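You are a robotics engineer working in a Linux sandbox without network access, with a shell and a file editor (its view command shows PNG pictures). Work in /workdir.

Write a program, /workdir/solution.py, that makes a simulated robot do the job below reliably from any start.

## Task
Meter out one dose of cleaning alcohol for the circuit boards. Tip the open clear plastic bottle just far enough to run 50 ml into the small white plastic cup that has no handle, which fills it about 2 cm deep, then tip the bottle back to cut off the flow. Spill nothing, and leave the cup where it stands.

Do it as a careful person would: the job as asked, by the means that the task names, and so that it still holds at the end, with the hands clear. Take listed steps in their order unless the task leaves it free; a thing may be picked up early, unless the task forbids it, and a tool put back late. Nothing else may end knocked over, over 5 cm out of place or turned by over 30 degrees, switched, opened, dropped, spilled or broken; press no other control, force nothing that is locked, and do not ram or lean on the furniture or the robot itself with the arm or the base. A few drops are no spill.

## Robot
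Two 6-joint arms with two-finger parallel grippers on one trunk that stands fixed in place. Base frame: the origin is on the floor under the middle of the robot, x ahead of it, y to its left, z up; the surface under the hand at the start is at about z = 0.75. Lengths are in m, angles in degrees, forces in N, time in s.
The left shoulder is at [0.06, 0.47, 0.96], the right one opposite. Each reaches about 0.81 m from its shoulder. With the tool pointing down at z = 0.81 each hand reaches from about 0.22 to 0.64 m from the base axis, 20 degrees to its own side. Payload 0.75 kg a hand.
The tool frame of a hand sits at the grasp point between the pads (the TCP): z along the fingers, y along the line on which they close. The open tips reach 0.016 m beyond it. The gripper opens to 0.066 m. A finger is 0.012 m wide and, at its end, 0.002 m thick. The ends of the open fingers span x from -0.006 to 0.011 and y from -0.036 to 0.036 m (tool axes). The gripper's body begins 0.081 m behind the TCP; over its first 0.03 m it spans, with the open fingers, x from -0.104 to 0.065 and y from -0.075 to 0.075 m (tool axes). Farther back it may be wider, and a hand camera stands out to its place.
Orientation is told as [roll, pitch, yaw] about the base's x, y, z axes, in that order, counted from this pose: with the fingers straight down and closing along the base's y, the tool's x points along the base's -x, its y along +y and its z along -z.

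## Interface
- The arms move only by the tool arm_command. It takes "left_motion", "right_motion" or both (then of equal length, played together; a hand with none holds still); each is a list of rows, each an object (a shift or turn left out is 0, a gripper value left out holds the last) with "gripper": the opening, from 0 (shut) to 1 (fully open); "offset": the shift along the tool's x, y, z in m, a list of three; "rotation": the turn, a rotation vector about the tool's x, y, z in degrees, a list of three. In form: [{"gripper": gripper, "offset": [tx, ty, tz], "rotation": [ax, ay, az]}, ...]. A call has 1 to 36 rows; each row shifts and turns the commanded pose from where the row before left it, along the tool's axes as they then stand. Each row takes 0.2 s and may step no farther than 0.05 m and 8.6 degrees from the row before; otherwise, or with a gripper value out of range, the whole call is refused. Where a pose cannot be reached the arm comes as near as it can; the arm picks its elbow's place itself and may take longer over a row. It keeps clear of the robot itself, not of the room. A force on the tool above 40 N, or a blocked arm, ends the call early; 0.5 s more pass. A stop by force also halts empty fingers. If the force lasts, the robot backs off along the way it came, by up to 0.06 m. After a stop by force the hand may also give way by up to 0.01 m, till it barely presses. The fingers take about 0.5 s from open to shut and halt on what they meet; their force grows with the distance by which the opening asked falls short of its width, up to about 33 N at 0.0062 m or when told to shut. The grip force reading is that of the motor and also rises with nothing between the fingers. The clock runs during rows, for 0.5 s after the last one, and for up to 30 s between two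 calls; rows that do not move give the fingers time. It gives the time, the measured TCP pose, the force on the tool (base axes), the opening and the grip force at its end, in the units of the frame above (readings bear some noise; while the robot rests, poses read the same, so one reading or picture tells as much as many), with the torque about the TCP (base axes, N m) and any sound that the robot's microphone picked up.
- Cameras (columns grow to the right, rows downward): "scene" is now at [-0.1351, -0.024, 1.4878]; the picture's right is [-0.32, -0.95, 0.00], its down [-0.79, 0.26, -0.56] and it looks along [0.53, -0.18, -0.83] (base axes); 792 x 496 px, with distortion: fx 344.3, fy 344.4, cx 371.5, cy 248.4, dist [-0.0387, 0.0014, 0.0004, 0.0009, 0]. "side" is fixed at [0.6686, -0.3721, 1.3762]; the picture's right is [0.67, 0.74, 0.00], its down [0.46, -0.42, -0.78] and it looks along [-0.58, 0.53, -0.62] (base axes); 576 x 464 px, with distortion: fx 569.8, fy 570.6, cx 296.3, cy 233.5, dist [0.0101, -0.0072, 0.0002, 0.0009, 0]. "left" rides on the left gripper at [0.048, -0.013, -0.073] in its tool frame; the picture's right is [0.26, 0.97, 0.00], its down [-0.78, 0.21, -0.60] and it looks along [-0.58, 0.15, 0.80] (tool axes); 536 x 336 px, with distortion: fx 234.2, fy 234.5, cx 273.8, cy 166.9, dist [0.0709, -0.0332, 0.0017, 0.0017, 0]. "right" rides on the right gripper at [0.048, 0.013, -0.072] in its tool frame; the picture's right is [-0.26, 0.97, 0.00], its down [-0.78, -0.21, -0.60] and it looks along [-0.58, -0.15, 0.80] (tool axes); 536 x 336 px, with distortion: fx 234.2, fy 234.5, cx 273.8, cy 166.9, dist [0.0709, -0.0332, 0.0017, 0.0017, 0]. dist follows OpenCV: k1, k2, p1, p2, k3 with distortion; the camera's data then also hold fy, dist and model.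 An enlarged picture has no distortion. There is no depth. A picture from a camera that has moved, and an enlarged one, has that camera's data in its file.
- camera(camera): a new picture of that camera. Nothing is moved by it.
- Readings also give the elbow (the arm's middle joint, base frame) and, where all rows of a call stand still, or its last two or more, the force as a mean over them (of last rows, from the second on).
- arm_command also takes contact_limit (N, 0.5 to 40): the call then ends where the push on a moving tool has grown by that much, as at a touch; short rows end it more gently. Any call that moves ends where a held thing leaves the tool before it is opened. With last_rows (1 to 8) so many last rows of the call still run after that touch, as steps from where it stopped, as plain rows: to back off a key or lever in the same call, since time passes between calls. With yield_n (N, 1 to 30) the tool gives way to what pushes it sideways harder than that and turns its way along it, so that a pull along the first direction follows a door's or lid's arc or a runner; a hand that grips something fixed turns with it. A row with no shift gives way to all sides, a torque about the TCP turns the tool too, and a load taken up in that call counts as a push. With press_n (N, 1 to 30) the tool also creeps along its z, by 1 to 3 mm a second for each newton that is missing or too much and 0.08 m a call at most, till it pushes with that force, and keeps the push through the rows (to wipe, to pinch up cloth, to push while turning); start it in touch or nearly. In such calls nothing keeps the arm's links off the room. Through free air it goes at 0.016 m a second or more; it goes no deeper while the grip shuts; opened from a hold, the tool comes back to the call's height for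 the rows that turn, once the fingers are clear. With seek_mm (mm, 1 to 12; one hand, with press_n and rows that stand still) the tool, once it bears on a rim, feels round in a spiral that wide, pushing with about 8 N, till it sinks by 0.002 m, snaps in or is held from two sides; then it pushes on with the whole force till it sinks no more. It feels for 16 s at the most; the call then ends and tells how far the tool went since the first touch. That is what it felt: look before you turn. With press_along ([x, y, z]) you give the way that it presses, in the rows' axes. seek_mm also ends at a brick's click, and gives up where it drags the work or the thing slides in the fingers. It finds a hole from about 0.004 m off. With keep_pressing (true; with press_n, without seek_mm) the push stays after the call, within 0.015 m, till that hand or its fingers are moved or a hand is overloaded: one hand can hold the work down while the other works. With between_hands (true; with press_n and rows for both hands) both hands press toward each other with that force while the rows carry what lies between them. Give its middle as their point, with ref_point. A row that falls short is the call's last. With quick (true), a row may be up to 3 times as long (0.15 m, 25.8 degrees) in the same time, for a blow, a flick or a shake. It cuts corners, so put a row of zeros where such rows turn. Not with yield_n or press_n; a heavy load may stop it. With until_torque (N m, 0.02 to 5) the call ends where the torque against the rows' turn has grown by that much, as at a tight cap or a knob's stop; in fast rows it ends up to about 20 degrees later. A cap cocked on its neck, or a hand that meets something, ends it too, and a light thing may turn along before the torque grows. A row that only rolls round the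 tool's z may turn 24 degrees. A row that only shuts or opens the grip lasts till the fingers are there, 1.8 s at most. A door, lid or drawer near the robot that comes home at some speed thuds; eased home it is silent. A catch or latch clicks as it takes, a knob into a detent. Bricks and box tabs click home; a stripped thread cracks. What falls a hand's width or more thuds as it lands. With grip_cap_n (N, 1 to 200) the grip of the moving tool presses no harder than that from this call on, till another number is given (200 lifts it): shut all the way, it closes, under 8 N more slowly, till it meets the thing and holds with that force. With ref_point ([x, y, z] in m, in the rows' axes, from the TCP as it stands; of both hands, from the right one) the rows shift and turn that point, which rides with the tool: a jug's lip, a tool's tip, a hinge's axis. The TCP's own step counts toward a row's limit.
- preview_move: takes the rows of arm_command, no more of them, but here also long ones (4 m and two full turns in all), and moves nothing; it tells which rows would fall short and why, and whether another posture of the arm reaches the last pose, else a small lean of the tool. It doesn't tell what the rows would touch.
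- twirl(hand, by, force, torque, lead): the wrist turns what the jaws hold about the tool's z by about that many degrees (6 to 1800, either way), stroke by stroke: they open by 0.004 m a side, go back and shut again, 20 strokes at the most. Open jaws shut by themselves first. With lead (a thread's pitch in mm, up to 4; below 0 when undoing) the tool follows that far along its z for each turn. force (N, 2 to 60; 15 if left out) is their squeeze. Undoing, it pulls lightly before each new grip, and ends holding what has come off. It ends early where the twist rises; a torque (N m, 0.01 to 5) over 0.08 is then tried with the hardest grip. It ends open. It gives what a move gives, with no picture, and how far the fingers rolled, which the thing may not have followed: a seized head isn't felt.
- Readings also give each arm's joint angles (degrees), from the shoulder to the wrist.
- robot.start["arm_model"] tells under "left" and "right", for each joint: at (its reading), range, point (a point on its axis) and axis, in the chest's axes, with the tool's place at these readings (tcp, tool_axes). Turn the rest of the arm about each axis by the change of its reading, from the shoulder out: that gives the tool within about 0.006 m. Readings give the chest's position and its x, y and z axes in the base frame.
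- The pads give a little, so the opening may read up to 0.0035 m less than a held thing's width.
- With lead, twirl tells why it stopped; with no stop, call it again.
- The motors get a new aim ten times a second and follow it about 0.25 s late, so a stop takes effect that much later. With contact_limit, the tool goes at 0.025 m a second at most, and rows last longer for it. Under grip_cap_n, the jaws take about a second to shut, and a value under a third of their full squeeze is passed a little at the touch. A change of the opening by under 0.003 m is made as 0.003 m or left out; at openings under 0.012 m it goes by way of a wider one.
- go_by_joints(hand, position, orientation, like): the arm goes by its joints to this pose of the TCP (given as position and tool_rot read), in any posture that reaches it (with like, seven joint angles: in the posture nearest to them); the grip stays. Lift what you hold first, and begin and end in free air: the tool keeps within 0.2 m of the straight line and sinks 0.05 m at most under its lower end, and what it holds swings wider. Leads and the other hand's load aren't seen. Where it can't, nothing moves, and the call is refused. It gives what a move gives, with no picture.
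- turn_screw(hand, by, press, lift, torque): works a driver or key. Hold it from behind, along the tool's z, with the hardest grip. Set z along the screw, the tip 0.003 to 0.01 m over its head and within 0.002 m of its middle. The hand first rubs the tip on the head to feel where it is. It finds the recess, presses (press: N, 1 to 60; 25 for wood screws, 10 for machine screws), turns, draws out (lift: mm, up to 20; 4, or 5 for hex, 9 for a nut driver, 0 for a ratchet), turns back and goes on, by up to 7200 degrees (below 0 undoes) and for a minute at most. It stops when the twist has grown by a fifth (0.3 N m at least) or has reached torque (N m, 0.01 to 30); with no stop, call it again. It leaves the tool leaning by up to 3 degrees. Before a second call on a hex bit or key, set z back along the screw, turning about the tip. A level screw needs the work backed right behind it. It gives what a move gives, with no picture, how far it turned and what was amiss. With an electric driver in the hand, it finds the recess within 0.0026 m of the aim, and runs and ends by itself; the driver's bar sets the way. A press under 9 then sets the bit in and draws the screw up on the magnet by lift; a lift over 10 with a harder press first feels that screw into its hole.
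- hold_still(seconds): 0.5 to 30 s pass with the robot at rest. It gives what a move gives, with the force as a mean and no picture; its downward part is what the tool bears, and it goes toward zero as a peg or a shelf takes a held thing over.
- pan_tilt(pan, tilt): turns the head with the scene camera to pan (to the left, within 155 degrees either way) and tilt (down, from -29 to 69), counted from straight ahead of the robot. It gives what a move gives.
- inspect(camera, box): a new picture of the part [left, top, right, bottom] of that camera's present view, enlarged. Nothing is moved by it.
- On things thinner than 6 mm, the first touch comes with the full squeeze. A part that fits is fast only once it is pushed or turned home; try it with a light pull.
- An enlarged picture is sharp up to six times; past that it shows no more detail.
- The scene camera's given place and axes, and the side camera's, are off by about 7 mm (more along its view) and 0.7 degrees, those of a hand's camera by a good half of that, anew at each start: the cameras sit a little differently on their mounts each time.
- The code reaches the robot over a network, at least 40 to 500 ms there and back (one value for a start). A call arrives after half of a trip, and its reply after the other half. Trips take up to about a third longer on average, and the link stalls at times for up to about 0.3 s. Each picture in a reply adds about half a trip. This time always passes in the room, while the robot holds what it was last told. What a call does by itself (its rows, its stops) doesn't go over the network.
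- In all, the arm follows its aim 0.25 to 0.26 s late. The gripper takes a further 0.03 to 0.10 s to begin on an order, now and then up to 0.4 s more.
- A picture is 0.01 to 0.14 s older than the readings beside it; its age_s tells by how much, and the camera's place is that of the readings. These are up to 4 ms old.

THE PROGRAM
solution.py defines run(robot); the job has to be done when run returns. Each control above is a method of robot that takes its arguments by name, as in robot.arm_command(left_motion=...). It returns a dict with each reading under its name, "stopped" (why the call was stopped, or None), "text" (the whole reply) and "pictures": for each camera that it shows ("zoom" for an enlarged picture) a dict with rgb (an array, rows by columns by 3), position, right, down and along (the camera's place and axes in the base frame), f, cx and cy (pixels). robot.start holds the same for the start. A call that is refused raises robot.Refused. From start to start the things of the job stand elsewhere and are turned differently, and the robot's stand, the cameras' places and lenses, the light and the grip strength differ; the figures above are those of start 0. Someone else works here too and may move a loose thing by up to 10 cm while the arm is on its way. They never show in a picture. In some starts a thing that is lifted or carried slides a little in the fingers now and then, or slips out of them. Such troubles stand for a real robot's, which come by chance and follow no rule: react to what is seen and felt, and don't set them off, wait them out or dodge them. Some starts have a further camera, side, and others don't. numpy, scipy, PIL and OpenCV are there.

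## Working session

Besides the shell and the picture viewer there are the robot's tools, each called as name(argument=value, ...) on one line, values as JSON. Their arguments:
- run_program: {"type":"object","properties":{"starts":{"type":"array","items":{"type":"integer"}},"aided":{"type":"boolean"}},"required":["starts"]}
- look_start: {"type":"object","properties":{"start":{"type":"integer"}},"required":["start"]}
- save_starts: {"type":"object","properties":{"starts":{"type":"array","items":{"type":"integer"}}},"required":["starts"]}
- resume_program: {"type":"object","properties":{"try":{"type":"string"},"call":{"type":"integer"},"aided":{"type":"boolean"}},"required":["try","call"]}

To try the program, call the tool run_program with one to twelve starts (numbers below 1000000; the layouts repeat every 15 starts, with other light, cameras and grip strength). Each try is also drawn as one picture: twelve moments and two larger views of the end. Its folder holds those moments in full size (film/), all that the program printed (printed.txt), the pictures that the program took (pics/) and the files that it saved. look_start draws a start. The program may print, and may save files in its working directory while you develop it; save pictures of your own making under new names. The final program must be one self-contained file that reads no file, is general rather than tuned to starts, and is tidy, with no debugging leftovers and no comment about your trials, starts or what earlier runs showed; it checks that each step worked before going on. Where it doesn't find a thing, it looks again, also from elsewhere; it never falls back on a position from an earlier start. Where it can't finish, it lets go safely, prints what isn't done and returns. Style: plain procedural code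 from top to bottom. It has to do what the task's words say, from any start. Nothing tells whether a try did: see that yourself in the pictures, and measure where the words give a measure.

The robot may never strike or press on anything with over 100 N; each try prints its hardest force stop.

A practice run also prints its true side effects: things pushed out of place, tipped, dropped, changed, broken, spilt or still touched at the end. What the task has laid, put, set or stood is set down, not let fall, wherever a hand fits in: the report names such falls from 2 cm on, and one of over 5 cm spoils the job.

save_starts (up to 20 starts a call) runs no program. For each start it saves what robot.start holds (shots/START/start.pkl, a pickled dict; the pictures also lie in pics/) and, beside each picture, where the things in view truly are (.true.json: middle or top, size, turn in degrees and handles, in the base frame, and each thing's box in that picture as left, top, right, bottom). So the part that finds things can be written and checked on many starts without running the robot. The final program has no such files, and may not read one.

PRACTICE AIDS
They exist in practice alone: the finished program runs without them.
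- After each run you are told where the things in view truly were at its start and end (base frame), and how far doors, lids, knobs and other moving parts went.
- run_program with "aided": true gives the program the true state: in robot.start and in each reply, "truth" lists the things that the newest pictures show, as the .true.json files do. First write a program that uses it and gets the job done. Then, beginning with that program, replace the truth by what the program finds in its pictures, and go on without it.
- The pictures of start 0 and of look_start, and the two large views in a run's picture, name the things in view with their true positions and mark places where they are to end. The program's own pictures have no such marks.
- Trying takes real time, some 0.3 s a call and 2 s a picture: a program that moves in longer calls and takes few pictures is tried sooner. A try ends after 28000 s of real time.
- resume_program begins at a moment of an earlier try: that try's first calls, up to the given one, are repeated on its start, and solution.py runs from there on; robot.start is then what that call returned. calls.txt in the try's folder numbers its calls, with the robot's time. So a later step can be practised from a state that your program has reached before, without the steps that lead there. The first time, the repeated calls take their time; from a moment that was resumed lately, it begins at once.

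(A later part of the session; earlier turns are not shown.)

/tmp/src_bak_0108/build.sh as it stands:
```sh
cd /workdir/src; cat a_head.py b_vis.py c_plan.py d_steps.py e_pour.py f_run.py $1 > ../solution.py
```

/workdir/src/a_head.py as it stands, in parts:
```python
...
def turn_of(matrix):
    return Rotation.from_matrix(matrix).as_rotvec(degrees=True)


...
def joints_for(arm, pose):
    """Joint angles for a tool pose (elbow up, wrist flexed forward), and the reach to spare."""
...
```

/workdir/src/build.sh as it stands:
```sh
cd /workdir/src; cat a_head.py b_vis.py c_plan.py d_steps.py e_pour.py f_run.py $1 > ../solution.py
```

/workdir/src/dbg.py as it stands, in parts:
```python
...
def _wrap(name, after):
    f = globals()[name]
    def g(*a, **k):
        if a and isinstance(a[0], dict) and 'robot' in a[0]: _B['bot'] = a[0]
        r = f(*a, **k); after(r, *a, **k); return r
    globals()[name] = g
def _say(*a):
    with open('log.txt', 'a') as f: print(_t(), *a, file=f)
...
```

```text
truly, at the end (base frame, m): alcohol bottle middle [0.455, -0.111, 0.819], turned -172.0 degrees; weighing cup middle [0.408, 0.027, 0.778], turned 112.0 degrees; lid middle [0.4, -0.25, 0.758], turned -90.0 degrees; wide clear box lid middle [0.375, 0.681, 0.928], turned -89.0 degrees; circuit board middle [0.555, -0.345, 0.762], turned -86.0 degrees; pliers middle [0.55, 0.325, 0.758], turned -76.0 degrees; keypad double zero key middle [0.544, 0.452, 0.77], slid to -0.0 (shut 0.0, open 0.003); keypad dot key middle [0.544, 0.471, 0.77], slid to -0.0 (shut 0.0, open 0.003); keypad ok key middle [0.563, 0.453, 0.77], slid to -0.0 (shut 0.0, open 0.003); keypad zero key middle [0.544, 0.5, 0.77], slid to -0.0 (shut 0.0, open 0.003); keypad three key middle [0.563, 0.472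, 0.77], slid to -0.0 (shut 0.0, open 0.003); keypad two key middle [0.563, 0.491, 0.77], slid to -0.0 (shut 0.0, open 0.003); wide clear box middle [0.375, 0.681, 0.85], turned -89.0 degrees; keypad equals key middle [0.582, 0.453, 0.77], slid to -0.0 (shut 0.0, open 0.003); keypad one key middle [0.562, 0.51, 0.77], slid to -0.0 (shut 0.0, open 0.003); keypad six key middle [0.582, 0.472, 0.77], slid to -0.0 (shut 0.0, open 0.003)
truly, parts that move: test button slides from 0 (shut) to 3 (open) mm: -0 at the start, -0 to -0 on the way, -0 at the end; second charger bay spring contact slides from 0 (shut) to 2 (open) mm: -0 at the start, -0 to -0 on the way, -0 at the end; charger switch turns from 0 (shut) to 40 (open) degrees: -0 at the start, -0 to -0 on the way, -0 at the end; keypad double zero key slides from 0 (shut) to 3 (open) mm: -0 at the start, -0 to -0 on the way, -0 at the end; keypad dot key slides from 0 (shut) to 3 (open) mm: -0 at the start, -0 to -0 on the way, -0 at the end; keypad ok key slides from 0 (shut) to 3 (open) mm: -0 at the start, -0 to -0 on the way, -0 at the end; keypad zero key slides from 0 (shut) to 3 (open) mm: -0 at the start, -0 to -0 on the way, -0 at the end; keypad three key slides from 0 (shut) to 3 (open) mm: -0 at the start, -0 to -0 on the way, -0 at the end
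Done: the cup holds about 54 ml, and the bottle stands in its place.

start 81000: the program ran to its end; ended at 118 s after 146 calls; force stops 0; side effects: none; picture: runs/038_start81000/film.png
truly, at the start (base frame, m): alcohol bottle middle [0.4, -0.102, 0.819], turned 129.0 degrees; weighing cup middle [0.35, 0.078, 0.778], turned 63.0 degrees; lid middle [0.4, -0.3, 0.758], turned -90.0 degrees; rechargeable cell middle [0.567, 0.073, 0.761], turned -106.0 degrees; rechargeable cell middle [0.575, 0.127, 0.761], turned -104.0 degrees; rechargeable cell middle [0.574, 0.097, 0.761], turned -100.0 degrees; cell tray middle [0.576, 0.112, 0.755], turned -101.0 degrees; rechargeable cell middle [0.587, 0.15, 0.761], turned -97.0 degrees; pliers middle [0.55, 0.275, 0.758], turned -76.0 degrees; cell charger middle [0.575, -0.135, 0.764], turned -95.0 degrees; test button middle [0.577, -0.039, 0.769], slid to -0.0 (shut 0.0, open 0.003); cell tester middle [0.582, -0.018, 0.764], turned -81.0 degrees; charger switch middle [0.61, -0.172, 0.774], turned to -0.0 degrees (shut 0.0, open 40.0); steel dish middle [0.582, -0.27, 0.766], turned -90.0 degrees; mug middle [0.66, 0.25, 0.797], turned -50.0 degrees; keypad double zero key middle [0.544, 0.402, 0.77], slid to -0.0 (shut 0.0, open 0.003)
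truly, at the end (base frame, m): alcohol bottle middle [0.4, -0.101, 0.819], turned 128.0 degrees; weighing cup middle [0.35, 0.078, 0.778], turned 63.0 degrees; wide clear box lid middle [0.375, 0.631, 0.928], turned -89.0 degrees; lid middle [0.4, -0.3, 0.758], turned -90.0 degrees; wide clear box middle [0.374, 0.631, 0.85], turned -89.0 degrees; keypad double zero key middle [0.544, 0.402, 0.77], slid to -0.0 (shut 0.0, open 0.003); keypad dot key middle [0.544, 0.421, 0.77], slid to -0.0 (shut 0.0, open 0.003); keypad zero key middle [0.543, 0.45, 0.77], slid to -0.0 (shut 0.0, open 0.003); circuit board middle [0.555, -0.395, 0.762], turned -86.0 degrees; pliers middle [0.55, 0.275, 0.758], turned -76.0 degrees; keypad ok key middle [0.563, 0.403, 0.77], slid to -0.0 (shut 0.0, open 0.003); keypad three key middle [0.563, 0.422, 0.77], slid to -0.0 (shut 0.0, open 0.003); forward arrow key middle [0.543, 0.483, 0.77], slid to -0.0 (shut 0.0, open 0.003); keypad two key middle [0.563, 0.441, 0.77], slid to -0.0 (shut 0.0, open 0.003); keypad one key middle [0.562, 0.46, 0.77], slid to -0.0 (shut 0.0, open 0.003); down arrow key middle [0.543, 0.502, 0.77], slid to -0.0 (shut 0.0, open 0.003)
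truly, parts that move: test button slides from 0 (shut) to 3 (open) mm: -0 at the start, -0 to -0 on the way, -0 at the end; charger switch turns from 0 (shut) to 40 (open) degrees: -0 at the start, -0 to -0 on the way, -0 at the end; keypad double zero key slides from 0 (shut) to 3 (open) mm: -0 at the start, -0 to -0 on the way, -0 at the end; keypad dot key slides from 0 (shut) to 3 (open) mm: -0 at the start, -0 to -0 on the way, -0 at the end; keypad zero key slides from 0 (shut) to 3 (open) mm: -0 at the start, -0 to -0 on the way, -0 at the end; keypad ok key slides from 0 (shut) to 3 (open) mm: -0 at the start, -0 to -0 on the way, -0 at the end; keypad three key slides from 0 (shut) to 3 (open) mm: -0 at the start, -0 to -0 on the way, -0 at the end; forward arrow key slides from 0 (shut) to 3 (open) mm: -0 at the start, -0 to -0 on the way, -0 at the end
Done: the cup holds about 50 ml, and the bottle stands in its place.

start 81001: the program ran to its end; ended at 133 s after 153 calls; force stops 0; side effects: none; picture: runs/038_start81001/film.png
truly, at the start (base frame, m): alcohol bottle middle [0.298, -0.096, 0.819], turned 33.0 degrees; weighing cup middle [0.377, 0.072, 0.778], turned -98.0 degrees; lid middle [0.4, -0.2, 0.758], turned -90.0 degrees; test button middle [0.577, 0.061, 0.769], slid to -0.0 (shut 0.0, open 0.003); rechargeable cell middle [0.567, 0.173, 0.761], turned -106.0 degrees; cell tester middle [0.582, 0.082, 0.764], turned -81.0 degrees; rechargeable cell middle [0.574, 0.197, 0.761], turned -100.0 degrees; rechargeable cell middle [0.575, 0.226, 0.761], turned -104.0 degrees; cell tray middle [0.576, 0.211, 0.755], turned -101.0 degrees
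truly, at the end (base frame, m): alcohol bottle middle [0.3, -0.098, 0.819], turned 40.0 degrees; weighing cup middle [0.377, 0.072, 0.778], turned -98.0 degrees; lid middle [0.4, -0.2, 0.758], turned -90.0 degrees; pliers middle [0.55, 0.375, 0.758], turned -76.0 degrees; wide clear box lid middle [0.375, 0.731, 0.928], turned -89.0 degrees; circuit board middle [0.555, -0.295, 0.762], turned -86.0 degrees; keypad double zero key middle [0.544, 0.502, 0.77], slid to -0.0 (shut 0.0, open 0.003); keypad dot key middle [0.544, 0.521, 0.77], slid to -0.0 (shut 0.0, open 0.003); keypad ok key middle [0.563, 0.503, 0.77], slid to -0.0 (shut 0.0, open 0.003); keypad three key middle [0.563, 0.522, 0.77], slid to -0.0 (shut 0.0, open 0.003); keypad zero key middle [0.544, 0.55, 0.77], slid to -0.0 (shut 0.0, open 0.003); rechargeable cell middle [0.575, 0.226, 0.761], turned -104.0 degrees; rechargeable cell middle [0.587, 0.249, 0.761], turned -97.0 degrees; keypad equals key middle [0.582, 0.503, 0.77], slid to -0.0 (shut 0.0, open 0.003); keypad two key middle [0.563, 0.541, 0.77], slid to -0.0 (shut 0.0, open 0.003); brass wool pot middle [0.545, -0.56, 0.768], turned -90.0 degrees
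truly, parts that move: test button slides from 0 (shut) to 3 (open) mm: -0 at the start, -0 to -0 on the way, -0 at the end; keypad double zero key slides from 0 (shut) to 3 (open) mm: -0 at the start, -0 to -0 on the way, -0 at the end; keypad dot key slides from 0 (shut) to 3 (open) mm: -0 at the start, -0 to -0 on the way, -0 at the end; keypad ok key slides from 0 (shut) to 3 (open) mm: -0 at the start, -0 to -0 on the way, -0 at the end; keypad three key slides from 0 (shut) to 3 (open) mm: -0 at the start, -0 to -0 on the way, -0 at the end; keypad zero key slides from 0 (shut) to 3 (open) mm: -0 at the start, -0 to -0 on the way, -0 at the end; keypad equals key slides from 0 (shut) to 3 (open) mm: -0 at the start, -0 to -0 on the way, -0 at the end; keypad two key slides from 0 (shut) to 3 (open) mm: -0 at the start, -0 to -0 on the way, -0 at the end
Done: the cup holds about 51 ml, and the bottle stands in its place.

start 81002: the program ran to its end; ended at 184 s after 165 calls; force stops 0; side effects: none; picture: runs/038_start81002/film.png
truly, at the start (base frame, m): alcohol bottle middle [0.447, -0.116, 0.819], turned 52.0 degrees; weighing cup middle [0.285, 0.119, 0.778], turned 158.0 degrees; lid middle [0.4, -0.2, 0.758], turned -90.0 degrees; steel dish middle [0.582, -0.17, 0.766], turned -90.0 degrees; rechargeable cell middle [0.567, 0.173, 0.761], turned -106.0 degrees; circuit board middle [0.555, -0.295, 0.762], turned -86.0 degrees; rechargeable cell middle [0.574, 0.197, 0.761], turned -100.0 degrees; rechargeable cell middle [0.575, 0.227, 0.761], turned -104.0 degrees; test button middle [0.577, 0.061, 0.769], slid to -0.0 (shut 0.0, open 0.003); cell tray middle [0.576, 0.212, 0.755], turned -101.0 degrees; cell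 charger middle [0.575, -0.035, 0.764], turned -95.0 degrees; cell tester middle [0.582, 0.082, 0.764], turned -81.0 degrees; rechargeable cell middle [0.587, 0.25, 0.761], turned -97.0 degrees; charger switch middle [0.61, -0.072, 0.774], turned to -0.0 degrees (shut 0.0, open 40.0); pliers middle [0.55, 0.375, 0.758], turned -76.0 degrees
truly, at the end (base frame, m): alcohol bottle middle [0.447, -0.117, 0.819], turned 43.0 degrees; weighing cup middle [0.285, 0.119, 0.778], turned 158.0 degrees; lid middle [0.4, -0.2, 0.758], turned -90.0 degrees; pliers middle [0.55, 0.375, 0.758], turned -76.0 degrees; circuit board middle [0.555, -0.295, 0.762], turned -86.0 degrees; wide clear box lid middle [0.375, 0.731, 0.928], turned -89.0 degrees; keypad double zero key middle [0.544, 0.502, 0.77], slid to -0.0 (shut 0.0, open 0.003); keypad ok key middle [0.563, 0.503, 0.77], slid to -0.0 (shut 0.0, open 0.003); keypad zero key middle [0.543, 0.55, 0.77], slid to -0.0 (shut 0.0, open 0.003); rechargeable cell middle [0.575, 0.227, 0.761], turned -104.0 degrees; rechargeable cell middle [0.587, 0.25, 0.761], turned -97.0 degrees; brass wool pot middle [0.545, -0.56, 0.768], turned -90.0 degrees; keypad equals key middle [0.582, 0.503, 0.77], slid to -0.0 (shut 0.0, open 0.003); rechargeable cell middle [0.574, 0.197, 0.761], turned -100.0 degrees; keypad six key middle [0.582, 0.522, 0.77], slid to -0.0 (shut 0.0, open 0.003); cell tray middle [0.576, 0.212, 0.755], turned -101.0 degrees
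truly, parts that move: test button slides from 0 (shut) to 3 (open) mm: -0 at the start, -0 to -0 on the way, -0 at the end; charger switch turns from 0 (shut) to 40 (open) degrees: -0 at the start, -0 to -0 on the way, -0 at the end; keypad double zero key slides from 0 (shut) to 3 (open) mm: -0 at the start, -0 to -0 on the way, -0 at the end; keypad dot key slides from 0 (shut) to 3 (open) mm: -0 at the start, -0 to -0 on the way, -0 at the end; keypad ok key slides from 0 (shut) to 3 (open) mm: -0 at the start, -0 to -0 on the way, -0 at the end; keypad three key slides from 0 (shut) to 3 (open) mm: -0 at the start, -0 to -0 on the way, -0 at the end; keypad zero key slides from 0 (shut) to 3 (open) mm: -0 at the start, -0 to -0 on the way, -0 at the end; keypad equals key slides from 0 (shut) to 3 (open) mm: -0 at the start, -0 to -0 on the way, -0 at the end
Done: the cup holds about 50 ml, and the bottle stands in its place.

start 81003: the program ran to its end; ended at 115 s after 152 calls; force stops 0; side effects: none; picture: runs/038_start81003/film.png
truly, at the start (base frame, m): alcohol bottle middle [0.361, -0.04, 0.819], turned -159.0 degrees; weighing cup middle [0.449, 0.135, 0.778], turned 59.0 degrees; lid middle [0.4, -0.25, 0.758], turned -90.0 degrees; tester bay spring contact middle [0.542, 0.044, 0.772], slid to -0.0 (shut 0.0, open 0.002); cell charger middle [0.575, -0.085, 0.764], turned -95.0 degrees; test button middle [0.577, 0.011, 0.769], slid to -0.0 (shut 0.0, open 0.003); charger switch middle [0.61, -0.122, 0.774], turned to -0.0 degrees (shut 0.0, open 40.0); steel dish middle [0.582, -0.22, 0.766], turned -90.0 degrees; cell tester middle [0.582, 0.032, 0.764], turned -81.0 degrees; rechargeable cell middle [0.567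, 0.123, 0.761], turned -106.0 degrees; circuit board middle [0.555, -0.345, 0.762], turned -86.0 degrees; rechargeable cell middle [0.574, 0.147, 0.761], turned -100.0 degrees; cell tray middle [0.576, 0.162, 0.755], turned -101.0 degrees; rechargeable cell middle [0.575, 0.177, 0.761], turned -104.0 degrees; kitchen scale tare button middle [0.7, -0.029, 0.769], slid to -0.0 (shut 0.0, open 0.002)
truly, at the end (base frame, m): alcohol bottle middle [0.361, -0.044, 0.819], turned -160.0 degrees; weighing cup middle [0.449, 0.135, 0.778], turned 59.0 degrees; lid middle [0.4, -0.25, 0.758], turned -90.0 degrees; wide clear box lid middle [0.375, 0.681, 0.928], turned -89.0 degrees; pliers middle [0.55, 0.325, 0.758], turned -76.0 degrees; keypad double zero key middle [0.544, 0.452, 0.77], slid to -0.0 (shut 0.0, open 0.003); circuit board middle [0.555, -0.345, 0.762], turned -86.0 degrees; keypad dot key middle [0.544, 0.471, 0.77], slid to -0.0 (shut 0.0, open 0.003); keypad ok key middle [0.563, 0.453, 0.77], slid to -0.0 (shut 0.0, open 0.003); keypad zero key middle [0.543, 0.5, 0.77], slid to -0.0 (shut 0.0, open 0.003); keypad three key middle [0.563, 0.472, 0.77], slid to -0.0 (shut 0.0, open 0.003); keypad two key middle [0.563, 0.491, 0.77], slid to -0.0 (shut 0.0, open 0.003); wide clear box middle [0.374, 0.681, 0.85], turned -89.0 degrees; keypad equals key middle [0.582, 0.453, 0.77], slid to -0.0 (shut 0.0, open 0.003); forward arrow key middle [0.543, 0.533, 0.77], slid to -0.0 (shut 0.0, open 0.003); keypad one key middle [0.562, 0.51, 0.77], slid to -0.0 (shut 0.0, open 0.003)
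truly, parts that move: tester bay spring contact slides from 0 (shut) to 2 (open) mm: -0 at the start, -0 to -0 on the way, -0 at the end; test button slides from 0 (shut) to 3 (open) mm: -0 at the start, -0 to -0 on the way, -0 at the end; charger switch turns from 0 (shut) to 40 (open) degrees: -0 at the start, -0 to -0 on the way, -0 at the end; kitchen scale tare button slides from 0 (shut) to 2 (open) mm: -0 at the start, -0 to -0 on the way, -0 at the end; keypad double zero key slides from 0 (shut) to 3 (open) mm: -0 at the start, -0 to -0 on the way, -0 at the end; keypad dot key slides from 0 (shut) to 3 (open) mm: -0 at the start, -0 to -0 on the way, -0 at the end; keypad ok key slides from 0 (shut) to 3 (open) mm: -0 at the start, -0 to -0 on the way, -0 at the end; keypad zero key slides from 0 (shut) to 3 (open) mm: -0 at the start, -0 to -0 on the way, -0 at the end
Done: the cup holds about 52 ml, and the bottle stands in its place.

start 81004: the program ran to its end; ended at 343 s after 302 calls; force stops 0; side effects: none; picture: runs/038_start81004/film.png
truly, at the start (base frame, m): alcohol bottle middle [0.365, 0.036, 0.819], turned -110.0 degrees; weighing cup middle [0.437, 0.157, 0.778], turned 42.0 degrees; lid middle [0.4, -0.2, 0.758], turned -90.0 degrees; cell charger middle [0.575, -0.035, 0.764], turned -95.0 degrees; test button middle [0.577, 0.061, 0.769], slid to -0.0 (shut 0.0, open 0.003); charger switch middle [0.61, -0.072, 0.774], turned to -0.0 degrees (shut 0.0, open 40.0); cell tester middle [0.582, 0.082, 0.764], turned -81.0 degrees
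truly, at the end (base frame, m): alcohol bottle middle [0.376, 0.01, 0.819], turned -113.0 degrees; weighing cup middle [0.437, 0.157, 0.778], turned 42.0 degrees; lid middle [0.4, -0.2, 0.758], turned -90.0 degrees; pliers middle [0.55, 0.375, 0.758], turned -76.0 degrees; circuit board middle [0.555, -0.295, 0.762], turned -86.0 degrees; wide clear box lid middle [0.375, 0.731, 0.928], turned -89.0 degrees; keypad double zero key middle [0.544, 0.502, 0.77], slid to -0.0 (shut 0.0, open 0.003); keypad dot key middle [0.544, 0.521, 0.77], slid to -0.0 (shut 0.0, open 0.003); keypad ok key middle [0.563, 0.503, 0.77], slid to -0.0 (shut 0.0, open 0.003); keypad three key middle [0.563, 0.522, 0.77], slid to -0.0 (shut 0.0, open 0.003); keypad zero key middle [0.544, 0.55, 0.77], slid to -0.0 (shut 0.0, open 0.003); rechargeable cell middle [0.575, 0.226, 0.761], turned -104.0 degrees; rechargeable cell middle [0.587, 0.249, 0.761], turned -97.0 degrees; brass wool pot middle [0.545, -0.56, 0.768], turned -90.0 degrees; keypad equals key middle [0.582, 0.503, 0.77], slid to -0.0 (shut 0.0, open 0.003); rechargeable cell middle [0.574, 0.197, 0.761], turned -100.0 degrees
truly, parts that move: test button slides from 0 (shut) to 3 (open) mm: -0 at the start, -0 to -0 on the way, -0 at the end; charger switch turns from 0 (shut) to 40 (open) degrees: -0 at the start, -0 to -0 on the way, -0 at the end; keypad double zero key slides from 0 (shut) to 3 (open) mm: -0 at the start, -0 to -0 on the way, -0 at the end; keypad dot key slides from 0 (shut) to 3 (open) mm: -0 at the start, -0 to -0 on the way, -0 at the end; keypad ok key slides from 0 (shut) to 3 (open) mm: -0 at the start, -0 to -0 on the way, -0 at the end; keypad three key slides from 0 (shut) to 3 (open) mm: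 -0 at the start, -0 to -0 on the way, -0 at the end; keypad zero key slides from 0 (shut) to 3 (open) mm: -0 at the start, -0 to -0 on the way, -0 at the end; keypad equals key slides from 0 (shut) to 3 (open) mm: -0 at the start, -0 to -0 on the way, -0 at the end
Starting over: the bottle has slid in the fingers.
Starting over: the left arm was stopped (stopped in row 4 (left hand): the held thing left the tool; the commanded pose is now the measured one).
Starting over: the left arm was stopped (stopped in row 12 (left hand): the held thing left the tool; the commanded pose is now the measured one).
Starting over: the bottle has slid in the fingers.
Done: the cup holds about 52 ml, and the bottle stands in its place.

start 81005: the program ran to its end; ended at 139 s after 173 calls; force stops 0; side effects: none; picture: runs/038_start81005/film.png
truly, at the start (base frame, m): alcohol bottle middle [0.473, -0.258, 0.819], turned -40.0 degrees; weighing cup middle [0.312, -0.051, 0.778], turned -167.0 degrees; lid middle [0.4, -0.3, 0.758], turned -90.0 degrees; test button middle [0.577, -0.039, 0.769], slid to -0.0 (shut 0.0, open 0.003); rechargeable cell middle [0.567, 0.073, 0.761], turned -106.0 degrees; cell tester middle [0.582, -0.018, 0.764], turned -81.0 degrees; rechargeable cell middle [0.574, 0.097, 0.761], turned -100.0 degrees; cell charger middle [0.575, -0.135, 0.764], turned -95.0 degrees; rechargeable cell middle [0.575, 0.127, 0.761], turned -104.0 degrees; cell tray middle [0.576, 0.112, 0.755], turned -101.0 degrees; rechargeable cell middle [0.587, 0.15, 0.761], turned -97.0 degrees; charger switch middle [0.61, -0.172, 0.774], turned to -0.0 degrees (shut 0.0, open 40.0); circuit board middle [0.555, -0.395, 0.762], turned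 -86.0 degrees; steel dish middle [0.582, -0.27, 0.766], turned -90.0 degrees
truly, at the end (base frame, m): alcohol bottle middle [0.476, -0.258, 0.819], turned -40.0 degrees; weighing cup middle [0.312, -0.051, 0.778], turned -166.0 degrees; wide clear box lid middle [0.375, 0.631, 0.928], turned -89.0 degrees; lid middle [0.4, -0.3, 0.758], turned -90.0 degrees; wide clear box middle [0.374, 0.631, 0.85], turned -89.0 degrees; keypad double zero key middle [0.544, 0.402, 0.77], slid to -0.0 (shut 0.0, open 0.003); keypad dot key middle [0.544, 0.421, 0.77], slid to -0.0 (shut 0.0, open 0.003); keypad zero key middle [0.543, 0.45, 0.77], slid to -0.0 (shut 0.0, open 0.003); circuit board middle [0.555, -0.395, 0.762], turned -86.0 degrees; keypad ok key middle [0.563, 0.403, 0.77], slid to -0.0 (shut 0.0, open 0.003); pliers middle [0.55, 0.275, 0.758], turned -76.0 degrees; keypad three key middle [0.563, 0.422, 0.77], slid to -0.0 (shut 0.0, open 0.003); forward arrow key middle [0.543, 0.483, 0.77], slid to -0.0 (shut 0.0, open 0.003); keypad two key middle [0.563, 0.441, 0.77], slid to -0.0 (shut 0.0, open 0.003); keypad one key middle [0.562, 0.46, 0.77], slid to -0.0 (shut 0.0, open 0.003); down arrow key middle [0.543, 0.502, 0.77], slid to -0.0 (shut 0.0, open 0.003)
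truly, parts that move: test button slides from 0 (shut) to 3 (open) mm: -0 at the start, -0 to -0 on the way, -0 at the end; charger switch turns from 0 (shut) to 40 (open) degrees: -0 at the start, -0 to -0 on the way, -0 at the end; back arrow key slides from 0 (shut) to 3 (open) mm: -0 at the start, -0 to -0 on the way, -0 at the end; second ctrl key slides from 0 (shut) to 3 (open) mm: -0 at the start, -0 to -0 on the way, -0 at the end; menu key slides from 0 (shut) to 3 (open) mm: -0 at the start, -0 to -0 on the way, -0 at the end; second shift key slides from 0 (shut) to 3 (open) mm: -0 at the start, -0 to -0 on the way, -0 at the end; second fn key slides from 0 (shut) to 3 (open) mm: -0 at the start, -0 to -0 on the way, -0 at the end; keypad double zero key slides from 0 (shut) to 3 (open) mm: -0 at the start, -0 to -0 on the way, -0 at the end
Done: the cup holds about 51 ml, and the bottle stands in its place.

start 81008: the program ran to its end; ended at 124 s after 158 calls; force stops 0; side effects: none; picture: runs/038_start81008/film.png
truly, at the start (base frame, m): alcohol bottle middle [0.312, -0.113, 0.819], turned 94.0 degrees; weighing cup middle [0.299, 0.157, 0.778], turned -153.0 degrees; rechargeable cell middle [0.525, 0.176, 0.761], turned -104.0 degrees; rechargeable cell middle [0.524, 0.147, 0.761], turned -100.0 degrees; rechargeable cell middle [0.537, 0.199, 0.761], turned -97.0 degrees; rechargeable cell middle [0.517, 0.123, 0.761], turned -106.0 degrees; cell tray middle [0.526, 0.161, 0.755], turned -101.0 degrees; pliers middle [0.5, 0.325, 0.758], turned -76.0 degrees; mug middle [0.61, 0.3, 0.797], turned -50.0 degrees; cell tester middle [0.532, 0.032, 0.764], turned -81.0 degrees; test button middle [0.527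, 0.011, 0.769], slid to -0.0 (shut 0.0, open 0.003); lid middle [0.35, -0.25, 0.758], turned -90.0 degrees; keypad double zero key middle [0.494, 0.452, 0.77], slid to -0.0 (shut 0.0, open 0.003); keypad ok key middle [0.513, 0.453, 0.77], slid to -0.0 (shut 0.0, open 0.003); keypad dot key middle [0.494, 0.471, 0.77], slid to -0.0 (shut 0.0, open 0.003); keypad equals key middle [0.532, 0.453, 0.77], slid to -0.0 (shut 0.0, open 0.003)
truly, at the end (base frame, m): alcohol bottle middle [0.313, -0.114, 0.819], turned 104.0 degrees; weighing cup middle [0.299, 0.157, 0.778], turned -153.0 degrees; lid middle [0.35, -0.25, 0.758], turned -90.0 degrees; wide clear box lid middle [0.325, 0.681, 0.928], turned -89.0 degrees; pliers middle [0.5, 0.325, 0.758], turned -76.0 degrees; keypad double zero key middle [0.494, 0.452, 0.77], slid to -0.0 (shut 0.0, open 0.003); circuit board middle [0.505, -0.345, 0.762], turned -86.0 degrees; keypad dot key middle [0.494, 0.471, 0.77], slid to -0.0 (shut 0.0, open 0.003); keypad ok key middle [0.513, 0.453, 0.77], slid to -0.0 (shut 0.0, open 0.003); keypad zero key middle [0.494, 0.5, 0.77], slid to -0.0 (shut 0.0, open 0.003); keypad three key middle [0.513, 0.472, 0.77], slid to -0.0 (shut 0.0, open 0.003); keypad two key middle [0.513, 0.491, 0.77], slid to -0.0 (shut 0.0, open 0.003); keypad equals key middle [0.532, 0.453, 0.77], slid to -0.0 (shut 0.0, open 0.003); keypad six key middle [0.532, 0.472, 0.77], slid to -0.0 (shut 0.0, open 0.003); forward arrow key middle [0.493, 0.533, 0.77], slid to -0.0 (shut 0.0, open 0.003); keypad one key middle [0.512, 0.51, 0.77], slid to -0.0 (shut 0.0, open 0.003)
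truly, parts that move: test button slides from 0 (shut) to 3 (open) mm: -0 at the start, -0 to -0 on the way, -0 at the end; keypad double zero key slides from 0 (shut) to 3 (open) mm: -0 at the start, -0 to -0 on the way, -0 at the end; keypad ok key slides from 0 (shut) to 3 (open) mm: -0 at the start, -0 to -0 on the way, -0 at the end; keypad dot key slides from 0 (shut) to 3 (open) mm: -0 at the start, -0 to -0 on the way, -0 at the end; keypad equals key slides from 0 (shut) to 3 (open) mm: -0 at the start, -0 to -0 on the way, -0 at the end; keypad zero key slides from 0 (shut) to 3 (open) mm: -0 at the start, -0 to -0 on the way, -0 at the end; keypad three key slides from 0 (shut) to 3 (open) mm: -0 at the start, -0 to -0 on the way, -0 at the end; keypad two key slides from 0 (shut) to 3 (open) mm: -0 at the start, -0 to -0 on the way, -0 at the end
Done: the cup holds about 48 ml, and the bottle stands in its place.

start 81009: the program ran to its end; ended at 203 s after 198 calls; force stops 0; side effects: none; picture: runs/038_start81009/film.png
truly, at the start (base frame, m): alcohol bottle middle [0.391, -0.042, 0.819], turned 172.0 degrees; weighing cup middle [0.278, 0.11, 0.778], turned -57.0 degrees; lid middle [0.4, -0.2, 0.758], turned -90.0 degrees; rechargeable cell middle [0.567, 0.173, 0.761], turned -106.0 degrees; rechargeable cell middle [0.575, 0.227, 0.761], turned -104.0 degrees; rechargeable cell middle [0.574, 0.197, 0.761], turned -100.0 degrees; rechargeable cell middle [0.587, 0.25, 0.761], turned -97.0 degrees; cell tray middle [0.576, 0.212, 0.755], turned -101.0 degrees; pliers middle [0.55, 0.375, 0.758], turned -76.0 degrees; cell tester middle [0.582, 0.082, 0.764], turned -81.0 degrees; test button middle [0.577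, 0.061, 0.769], slid to -0.0 (shut 0.0, open 0.003); mug middle [0.66, 0.35, 0.797], turned -50.0 degrees; cell charger middle [0.575, -0.035, 0.764], turned -95.0 degrees; keypad double zero key middle [0.544, 0.502, 0.77], slid to -0.0 (shut 0.0, open 0.003); steel dish middle [0.582, -0.17, 0.766], turned -90.0 degrees; charger switch middle [0.61, -0.072, 0.774], turned to -0.0 degrees (shut 0.0, open 40.0)
truly, at the end (base frame, m): alcohol bottle middle [0.392, -0.039, 0.819], turned 173.0 degrees; weighing cup middle [0.278, 0.11, 0.778], turned -57.0 degrees; lid middle [0.4, -0.2, 0.758], turned -90.0 degrees; pliers middle [0.55, 0.375, 0.758], turned -76.0 degrees; circuit board middle [0.555, -0.295, 0.762], turned -86.0 degrees; wide clear box lid middle [0.375, 0.731, 0.928], turned -89.0 degrees; keypad double zero key middle [0.544, 0.502, 0.77], slid to -0.0 (shut 0.0, open 0.003); keypad dot key middle [0.544, 0.521, 0.77], slid to -0.0 (shut 0.0, open 0.003); keypad ok key middle [0.563, 0.503, 0.77], slid to -0.0 (shut 0.0, open 0.003); keypad three key middle [0.563, 0.522, 0.77], slid to -0.0 (shut 0.0, open 0.003); keypad zero key middle [0.543, 0.55, 0.77], slid to -0.0 (shut 0.0, open 0.003); rechargeable cell middle [0.575, 0.227, 0.761], turned -104.0 degrees; brass wool pot middle [0.545, -0.56, 0.768], turned -90.0 degrees; rechargeable cell middle [0.587, 0.25, 0.761], turned -97.0 degrees; keypad equals key middle [0.582, 0.503, 0.77], slid to -0.0 (shut 0.0, open 0.003); keypad two key middle [0.563, 0.541, 0.77], slid to -0.0 (shut 0.0, open 0.003)
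truly, parts that move: test button slides from 0 (shut) to 3 (open) mm: -0 at the start, -0 to -0 on the way, -0 at the end; keypad double zero key slides from 0 (shut) to 3 (open) mm: -0 at the start, -0 to -0 on the way, -0 at the end; charger switch turns from 0 (shut) to 40 (open) degrees: -0 at the start, -0 to -0 on the way, -0 at the end; keypad dot key slides from 0 (shut) to 3 (open) mm: -0 at the start, -0 to -0 on the way, -0 at the end; keypad ok key slides from 0 (shut) to 3 (open) mm: -0 at the start, -0 to -0 on the way, -0 at the end; keypad three key slides from 0 (shut) to 3 (open) mm: -0 at the start, -0 to -0 on the way, -0 at the end; keypad zero key slides from 0 (shut) to 3 (open) mm: -0 at the start, -0 to -0 on the way, -0 at the end; keypad equals key slides from 0 (shut) to 3 (open) mm: -0 at the start, -0 to -0 on the way, -0 at the end
Starting over: the bottle has slid in the fingers.
Done: the cup holds about 49 ml, and the bottle stands in its place.
```

```bash
cd /workdir/runs/038_start81006; ls . pics film | head -80; cut -c1-260 calls.txt | head -60
```

```text
.:
calls.txt
film
film.png
pics
printed.txt
solution.py

film:
00_0s.png
01_8s.png
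02_10s.png
03_17s.png
04_17s.png
05_24s.png
06_24s.png
07_30s.png
08_39s.png
09_45s.png
10_50s.png
11_51s.png

pics:
000_left.json
000_left.png
000_right.json
000_right.png
000_scene.json
000_scene.png
000_side.json
000_side.png
002_left.json
002_left.png
005_right.json
005_right.png
007_scene.json
007_scene.png
008_zoom.json
008_zoom.png
009_zoom.json
009_zoom.png
012_scene.json
012_scene.png
013_zoom.json
013_zoom.png
014_zoom.json
014_zoom.png
015_left.json
015_left.png
017_left.json
017_left.png
019_left.json
019_left.png
022_left.json
022_left.png
024_left.json
024_left.png
026_left.json
026_left.png
028_left.json
028_left.png
031_left.json
031_left.png
033_left.json
033_left.png
035_left.json
035_left.png
037_left.json
037_left.png
1 4.6 s arm_command
2 4.8 s camera
3 8.0 s arm_command
4 8.1 s camera
5 9.7 s pan_tilt
6 9.8 s camera
7 10.6 s inspect
8 11.3 s inspect
9 17.2 s arm_command
10 17.4 s camera
11 17.6 s inspect
12 17.9 s inspect
13 18.2 s camera
14 20.9 s arm_command
15 21.1 s camera
16 22.2 s arm_command
17 22.3 s camera
18 24.2 s arm_command
19 24.4 s camera
20 26.2 s arm_command
21 26.3 s camera
22 27.7 s arm_command
23 27.9 s camera
24 28.9 s arm_command
25 29.0 s camera
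26 30.0 s arm_command
27 30.2 s camera
28 31.2 s arm_command
29 31.3 s camera
30 32.3 s arm_command
31 32.5 s camera
32 33.5 s arm_command
33 33.6 s camera
34 34.6 s arm_command
35 39.3 s arm_command
36 44.2 s arm_command
37 45.0 s arm_command
38 45.9 s arm_command
39 46.8 s arm_command
40 47.6 s arm_command
41 48.5 s arm_command
42 49.4 s arm_command
43 50.3 s arm_command
44 51.1 s arm_command
```

View /workdir/runs/038_start81006/film.png

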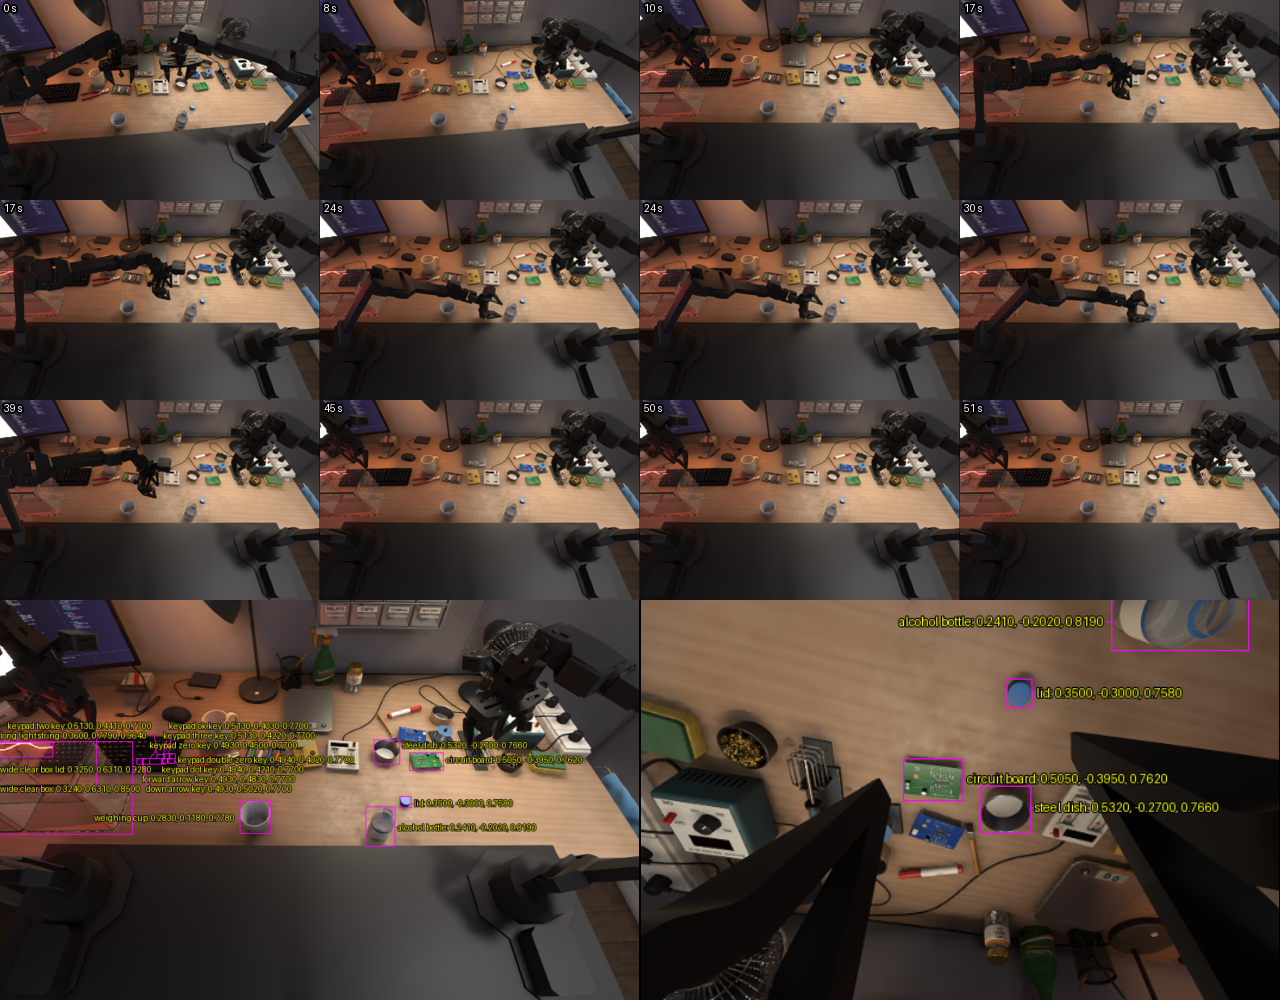

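```bash
cd /workdir/src; cat > y_log.py <<'E'


# TEST: log goal and reading after each play
def _pl(r, bot, hand, poses, *a, **k):
    _say('play', hand, 'goal', bot['goal'][hand][0] * 1000, 'read-goal', (bot['read'][hand][0] - bot['goal'][hand][0]) * 1000, turn_of(bot['read'][hand][1] @ bot['goal'][hand][1].T),
         'spare goal %.1f read %.1f' % (1000 * joints_for(bot['arm'][hand], bot['goal'][hand])[1], 1000 * joints_for(bot['arm'][hand], bot['read'][hand])[1]))
_wrap('play', _pl)
E
sh build.sh "dbg.py y_log.py"
```

```text
(no output)
```

run_program(starts=[81006])

```text
start 81006: the program ran to its end; ended at 51 s after 44 calls; force stops 0; side effects: none; picture: runs/039_start81006/film.png
truly, at the start (base frame, m): alcohol bottle middle [0.241, -0.202, 0.819], turned 147.0 degrees; weighing cup middle [0.283, 0.118, 0.778], turned -143.0 degrees; rechargeable cell middle [0.517, 0.073, 0.761], turned -106.0 degrees; rechargeable cell middle [0.524, 0.097, 0.761], turned -100.0 degrees; rechargeable cell middle [0.525, 0.127, 0.761], turned -104.0 degrees; lid middle [0.35, -0.3, 0.758], turned -90.0 degrees; cell tray middle [0.526, 0.112, 0.755], turned -101.0 degrees; test button middle [0.527, -0.039, 0.769], slid to -0.0 (shut 0.0, open 0.003); rechargeable cell middle [0.537, 0.15, 0.761], turned -97.0 degrees; cell tester middle [0.532, -0.018, 0.764], turned -81.0 degrees; cell charger middle [0.525, -0.135, 0.764], turned -95.0 degrees; pliers middle [0.5, 0.275, 0.758], turned -76.0 degrees; charger switch middle [0.56, -0.172, 0.774], turned to -0.0 degrees (shut 0.0, open 40.0); steel dish middle [0.532, -0.27, 0.766], turned -90.0 degrees; mug middle [0.61, 0.25, 0.797], turned -50.0 degrees; circuit board middle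 [0.505, -0.395, 0.762], turned -86.0 degrees
truly, at the end (base frame, m): alcohol bottle middle [0.241, -0.202, 0.819], turned 147.0 degrees; weighing cup middle [0.283, 0.118, 0.778], turned -143.0 degrees; wide clear box lid middle [0.325, 0.631, 0.928], turned -89.0 degrees; lid middle [0.35, -0.3, 0.758], turned -90.0 degrees; wide clear box middle [0.324, 0.631, 0.85], turned -89.0 degrees; keypad dot key middle [0.494, 0.421, 0.77], slid to -0.0 (shut 0.0, open 0.003); keypad double zero key middle [0.494, 0.402, 0.77], slid to -0.0 (shut 0.0, open 0.003); keypad zero key middle [0.493, 0.45, 0.77], slid to -0.0 (shut 0.0, open 0.003); forward arrow key middle [0.493, 0.483, 0.77], slid to -0.0 (shut 0.0, open 0.003); down arrow key middle [0.493, 0.502, 0.77], slid to -0.0 (shut 0.0, open 0.003); keypad three key middle [0.513, 0.422, 0.77], slid to -0.0 (shut 0.0, open 0.003); keypad two key middle [0.513, 0.441, 0.77], slid to -0.0 (shut 0.0, open 0.003); keypad ok key middle [0.513, 0.403, 0.77], slid to -0.0 (shut 0.0, open 0.003); keypad one key middle [0.512, 0.46, 0.77], slid to -0.0 (shut 0.0, open 0.003); back arrow key middle [0.492, 0.521, 0.77], slid to -0.0 (shut 0.0, open 0.003); circuit board middle [0.505, -0.395, 0.762], turned -86.0 degrees
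truly, parts that move: test button slides from 0 (shut) to 3 (open) mm: -0 at the start, -0 to -0 on the way, -0 at the end; charger switch turns from 0 (shut) to 40 (open) degrees: -0 at the start, -0 to -0 on the way, -0 at the end; keypad double zero key slides from 0 (shut) to 3 (open) mm: -0 at the start, -0 to -0 on the way, -0 at the end; keypad dot key slides from 0 (shut) to 3 (open) mm: -0 at the start, -0 to -0 on the way, -0 at the end; keypad zero key slides from 0 (shut) to 3 (open) mm: -0 at the start, -0 to -0 on the way, -0 at the end; keypad ok key slides from 0 (shut) to 3 (open) mm: -0 at the start, -0 to -0 on the way, -0 at the end; keypad three key slides from 0 (shut) to 3 (open) mm: -0 at the start, -0 to -0 on the way, -0 at the end; keypad two key slides from 0 (shut) to 3 (open) mm: -0 at the start, -0 to -0 on the way, -0 at the end
Starting over: the fingers could not be lined up with the bottle.
While tidying up: the left hand did not get where it was sent.
While tidying up: the left hand did not get where it was sent.
While tidying up: the left hand did not get where it was sent.
While tidying up: the left hand did not get where it was sent.
While tidying up: the left hand did not get where it was sent.
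Not finished: the hands could not be brought clear. The cup holds about 0 of 50 ml.
```

```bash
cd /workdir/runs/039_start81006; cut -c1-420 log.txt | head -70
```

```text
  4.6 play left goal [ 300.  360. 1060.] read-goal [ 0.3 -1.5 -3.4] [-0.3  0.7  0.2] spare goal 206.5 read 207.3
  4.6 lens left [-1.4 -0.4 -0.6]
  8.0 play right goal [ 300. -360. 1060.] read-goal [ 3.2  1.4 -1.6] [ 0.5  0.4 -0.4] spare goal 206.4 read 204.8
  8.0 lens right [ 4.6 -3.   3.8]
  9.8 on_table scene bottle_edges [ 243.5 -206.7  750. ] 0.69
  9.8 on_table scene cup_edges [287.8 117.6 750. ] 0.97
  9.8 found [ 243.5 -206.7  750. ] [287.8 117.6 750. ]
  9.8 plan {'hand': 'left', 'azimuth': -100, 'toward': -75, 'twist': 30, 'spare': 0.032}
 17.2 play left goal [264.3 -88.5 950. ] read-goal [1.3 5.4 4.5] [ 0.2 -0.4 -0. ] spare goal 70.0 read 72.4
 17.2 on_table scene cup_edges [287.8 117.8 750. ] 0.97
 17.2 on_table scene bottle_edges [ 243.5 -206.7  750. ] 0.70
 17.2 bottle off 7 tool [-23.5  -2.9 197.7] ang [ -0.1 -33.    0.2] 0.82 sag [0.3 3.6 5.2] gap 0.066 F [-7.8, 18.0, -1.8] None
 20.9 play left goal [ 255.5 -124.6  836.7] read-goal [ 0.1 -1.9 10. ] [-0.4 -1.1 -0.2] spare goal 108.6 read 111.7
 20.9 bottle off 15 tool [  5.5 -12.2  93.8] ang [ 0.9 -0.4 -1.9] 0.81 sag [-0.2 -2.  10.2] gap 0.066 F [-0.6, -2.6, 4.3] None
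 22.1 play left goal [ 245.1 -121.6  834.7] read-goal [ 3.9 -0.6  4.9] [-0.1 -1.   0.1] spare goal 113.0 read 114.0
 22.1 bottle off 15 tool [-2.1 -3.5 93.9] ang [ 0.  -0.7 -0. ] 0.82 sag [ 3.1 -0.6  5. ] gap 0.066 F [2.2, -3.8, 2.8] None
 24.1 play left goal [ 236.5 -149.6  826.1] read-goal [1.3 2.3 6.3] [-0.1 -0.4  0. ] spare goal 90.0 read 94.3
 24.1 bottle off 15 tool [ 4.4  3.8 66.1] ang [-0.2  0.5  0.4] 0.88 sag [0.5 1.4 6.5] gap 0.066 F [-5.9, 14.3, 5.7] None
 25.9 play left goal [ 235.4 -174.2  814.1] read-goal [1.8 1.  5.3] [-0.  -0.5  0.1] spare goal 65.5 read 68.4
 25.9 bottle off 14 tool [ 3.2 -0.2 38.1] ang [ 0.  -0.2 -0. ] 0.86 sag [1.3 0.9 5.8] gap 0.066 F [-5.8, 15.5, 6.4] None
 27.5 play left goal [ 232.1 -191.2  806.4] read-goal [3.3 1.7 3.5] [-0.2 -0.5  0. ] spare goal 49.0 read 51.3
 27.5 bottle off 13 tool [ 1.9 -0.7 19. ] ang [-0.   0.1  0.1] 0.82 sag [2.8 1.3 3.9] gap 0.066 F [-6.9, 16.3, 7.8] None
 28.6 TEXT ["left hand out of reach, approached as far as the arm can: row 1 (row 1: the arm would meet the robot's body; short by 0.004 m and 0.0 degrees)", "left joints allow a turn about the tool's z of: [0.0, -140.0]"]
 28.6 play left goal [ 228.8 -205.3  801.7] read-goal [ 6.7 14.3  8.4] [-0.4 -0.4 -0.2] spare goal 36.7 read 49.9
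 28.6 bottle off 13 tool [ 2.5 -1.  17.8] ang [-0.1  0.   0.1] 0.82 sag [ 6.1 14.   8.9] gap 0.066 F [-6.6, 16.6, 6.8] None
 29.8 TEXT ["left hand out of reach, approached as far as the arm can: row 1 (row 1: the arm would meet the robot's body; short by 0.007 m and 0.0 degrees)", "left joints allow a turn about the tool's z of: [0.0, -140.0]"]
 29.8 play left goal [ 225.4 -217.9  797. ] read-goal [10.  26.7 13.2] [-0.4 -0.2 -0.4] spare goal 25.6 read 49.8
 29.8 bottle off 13 tool [ 2.8 -0.9 17.6] ang [-0.1  0.1  0.2] 0.76 sag [ 9.5 26.4 13.6] gap 0.066 F [-5.7, 15.2, 7.6] None
 30.9 TEXT ["left hand out of reach, approached as far as the arm can: row 1 (row 1: the arm would meet the robot's body; short by 0.007 m and 0.0 degrees)", "left joints allow a turn about the tool's z of: [0.0, -140.0]"]
 30.9 play left goal [ 222.1 -230.3  792.2] read-goal [13.2 38.9 18.1] [-0.5 -0.  -0.7] spare goal 14.6 read 49.6
 30.9 bottle off 13 tool [ 2.9 -0.9 17.4] ang [-0.   0.1  0. ] 0.80 sag [12.6 38.6 18.5] gap 0.066 F [-5.7, 14.2, 6.8] None
 32.0 TEXT ["left hand out of reach, approached as far as the arm can: row 1 (row 1: the arm would meet the robot's body; short by 0.007 m and 0.0 degrees)", "left joints allow a turn about the tool's z of: [0.0, -140.0]"]
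 32.0 play left goal [ 218.9 -242.5  787.3] read-goal [16.4 50.7 22.8] [-0.5 -0.  -0.8] spare goal 3.5 read 49.3
 32.0 bottle off 13 tool [ 3.  -0.8 17.3] ang [ 0.   0.1 -0. ] 0.75 sag [15.7 50.6 23.1] gap 0.066 F [-4.0, 12.6, 6.6] None
 33.2 TEXT ["left hand out of reach, approached as far as the arm can: row 1 (row 1: the arm would meet the robot's body; short by 0.006 m and 0.0 degrees)", "left joints allow a turn about the tool's z of: [0.0, -140.0]"]
 33.2 play left goal [ 215.8 -254.6  782.5] read-goal [19.4 62.7 27.5] [-0.7 -0.1 -1.1] spare goal -7.7 read 49.2
 33.2 bottle off 13 tool [ 3.  -0.8 17.2] ang [-0.   0.1  0. ] 0.83 sag [18.6 62.6 28. ] gap 0.066 F [-3.8, 11.9, 7.2] None
 34.3 play right goal [ 300. -360. 1060.] read-goal [ 0.8 -0.3 -0.6] [ 0.3  0.6 -0.2] spare goal 206.4 read 205.6
 38.8 play left goal [264.3 -88.5 950. ] read-goal [18.4 64.2  4.2] [ 1.1  1.4 -1.2] spare goal 70.0 read 107.4
 43.7 play left goal [ 300.  360. 1060.] read-goal [31.5 61.  14.1] [-1.3  0.8 -1.3] spare goal 206.5 read 186.7
 44.5 play right goal [ 300. -360. 1060.] read-goal [ 0.4 -0.6 -0.1] [ 0.3  0.5 -0.2] spare goal 206.4 read 205.7
 45.4 play left goal [ 300.  360. 1060.] read-goal [30.7 62.1 14. ] [-1.2  1.  -1.2] spare goal 206.5 read 187.0
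 46.3 play right goal [ 300. -360. 1060.] read-goal [ 0.4 -0.6  0. ] [ 0.3  0.5 -0.2] spare goal 206.4 read 205.7
 47.1 play left goal [ 300.  360. 1060.] read-goal [30.4 62.2 14. ] [-1.2  1.  -1.2] spare goal 206.5 read 187.2
 48.0 play right goal [ 300. -360. 1060.] read-goal [ 0.4 -0.6  0. ] [ 0.3  0.5 -0.2] spare goal 206.4 read 205.7
 48.9 play left goal [ 300.  360. 1060.] read-goal [30.1 62.4 13.8] [-1.1  1.1 -1.1] spare goal 206.5 read 187.4
 49.8 play right goal [ 300. -360. 1060.] read-goal [ 0.3 -0.6  0.1] [ 0.3  0.5 -0.2] spare goal 206.4 read 205.6
 50.6 play left goal [ 300.  360. 1060.] read-goal [29.9 62.5 13.8] [-1.1  1.1 -1.1] spare goal 206.5 read 187.5
```

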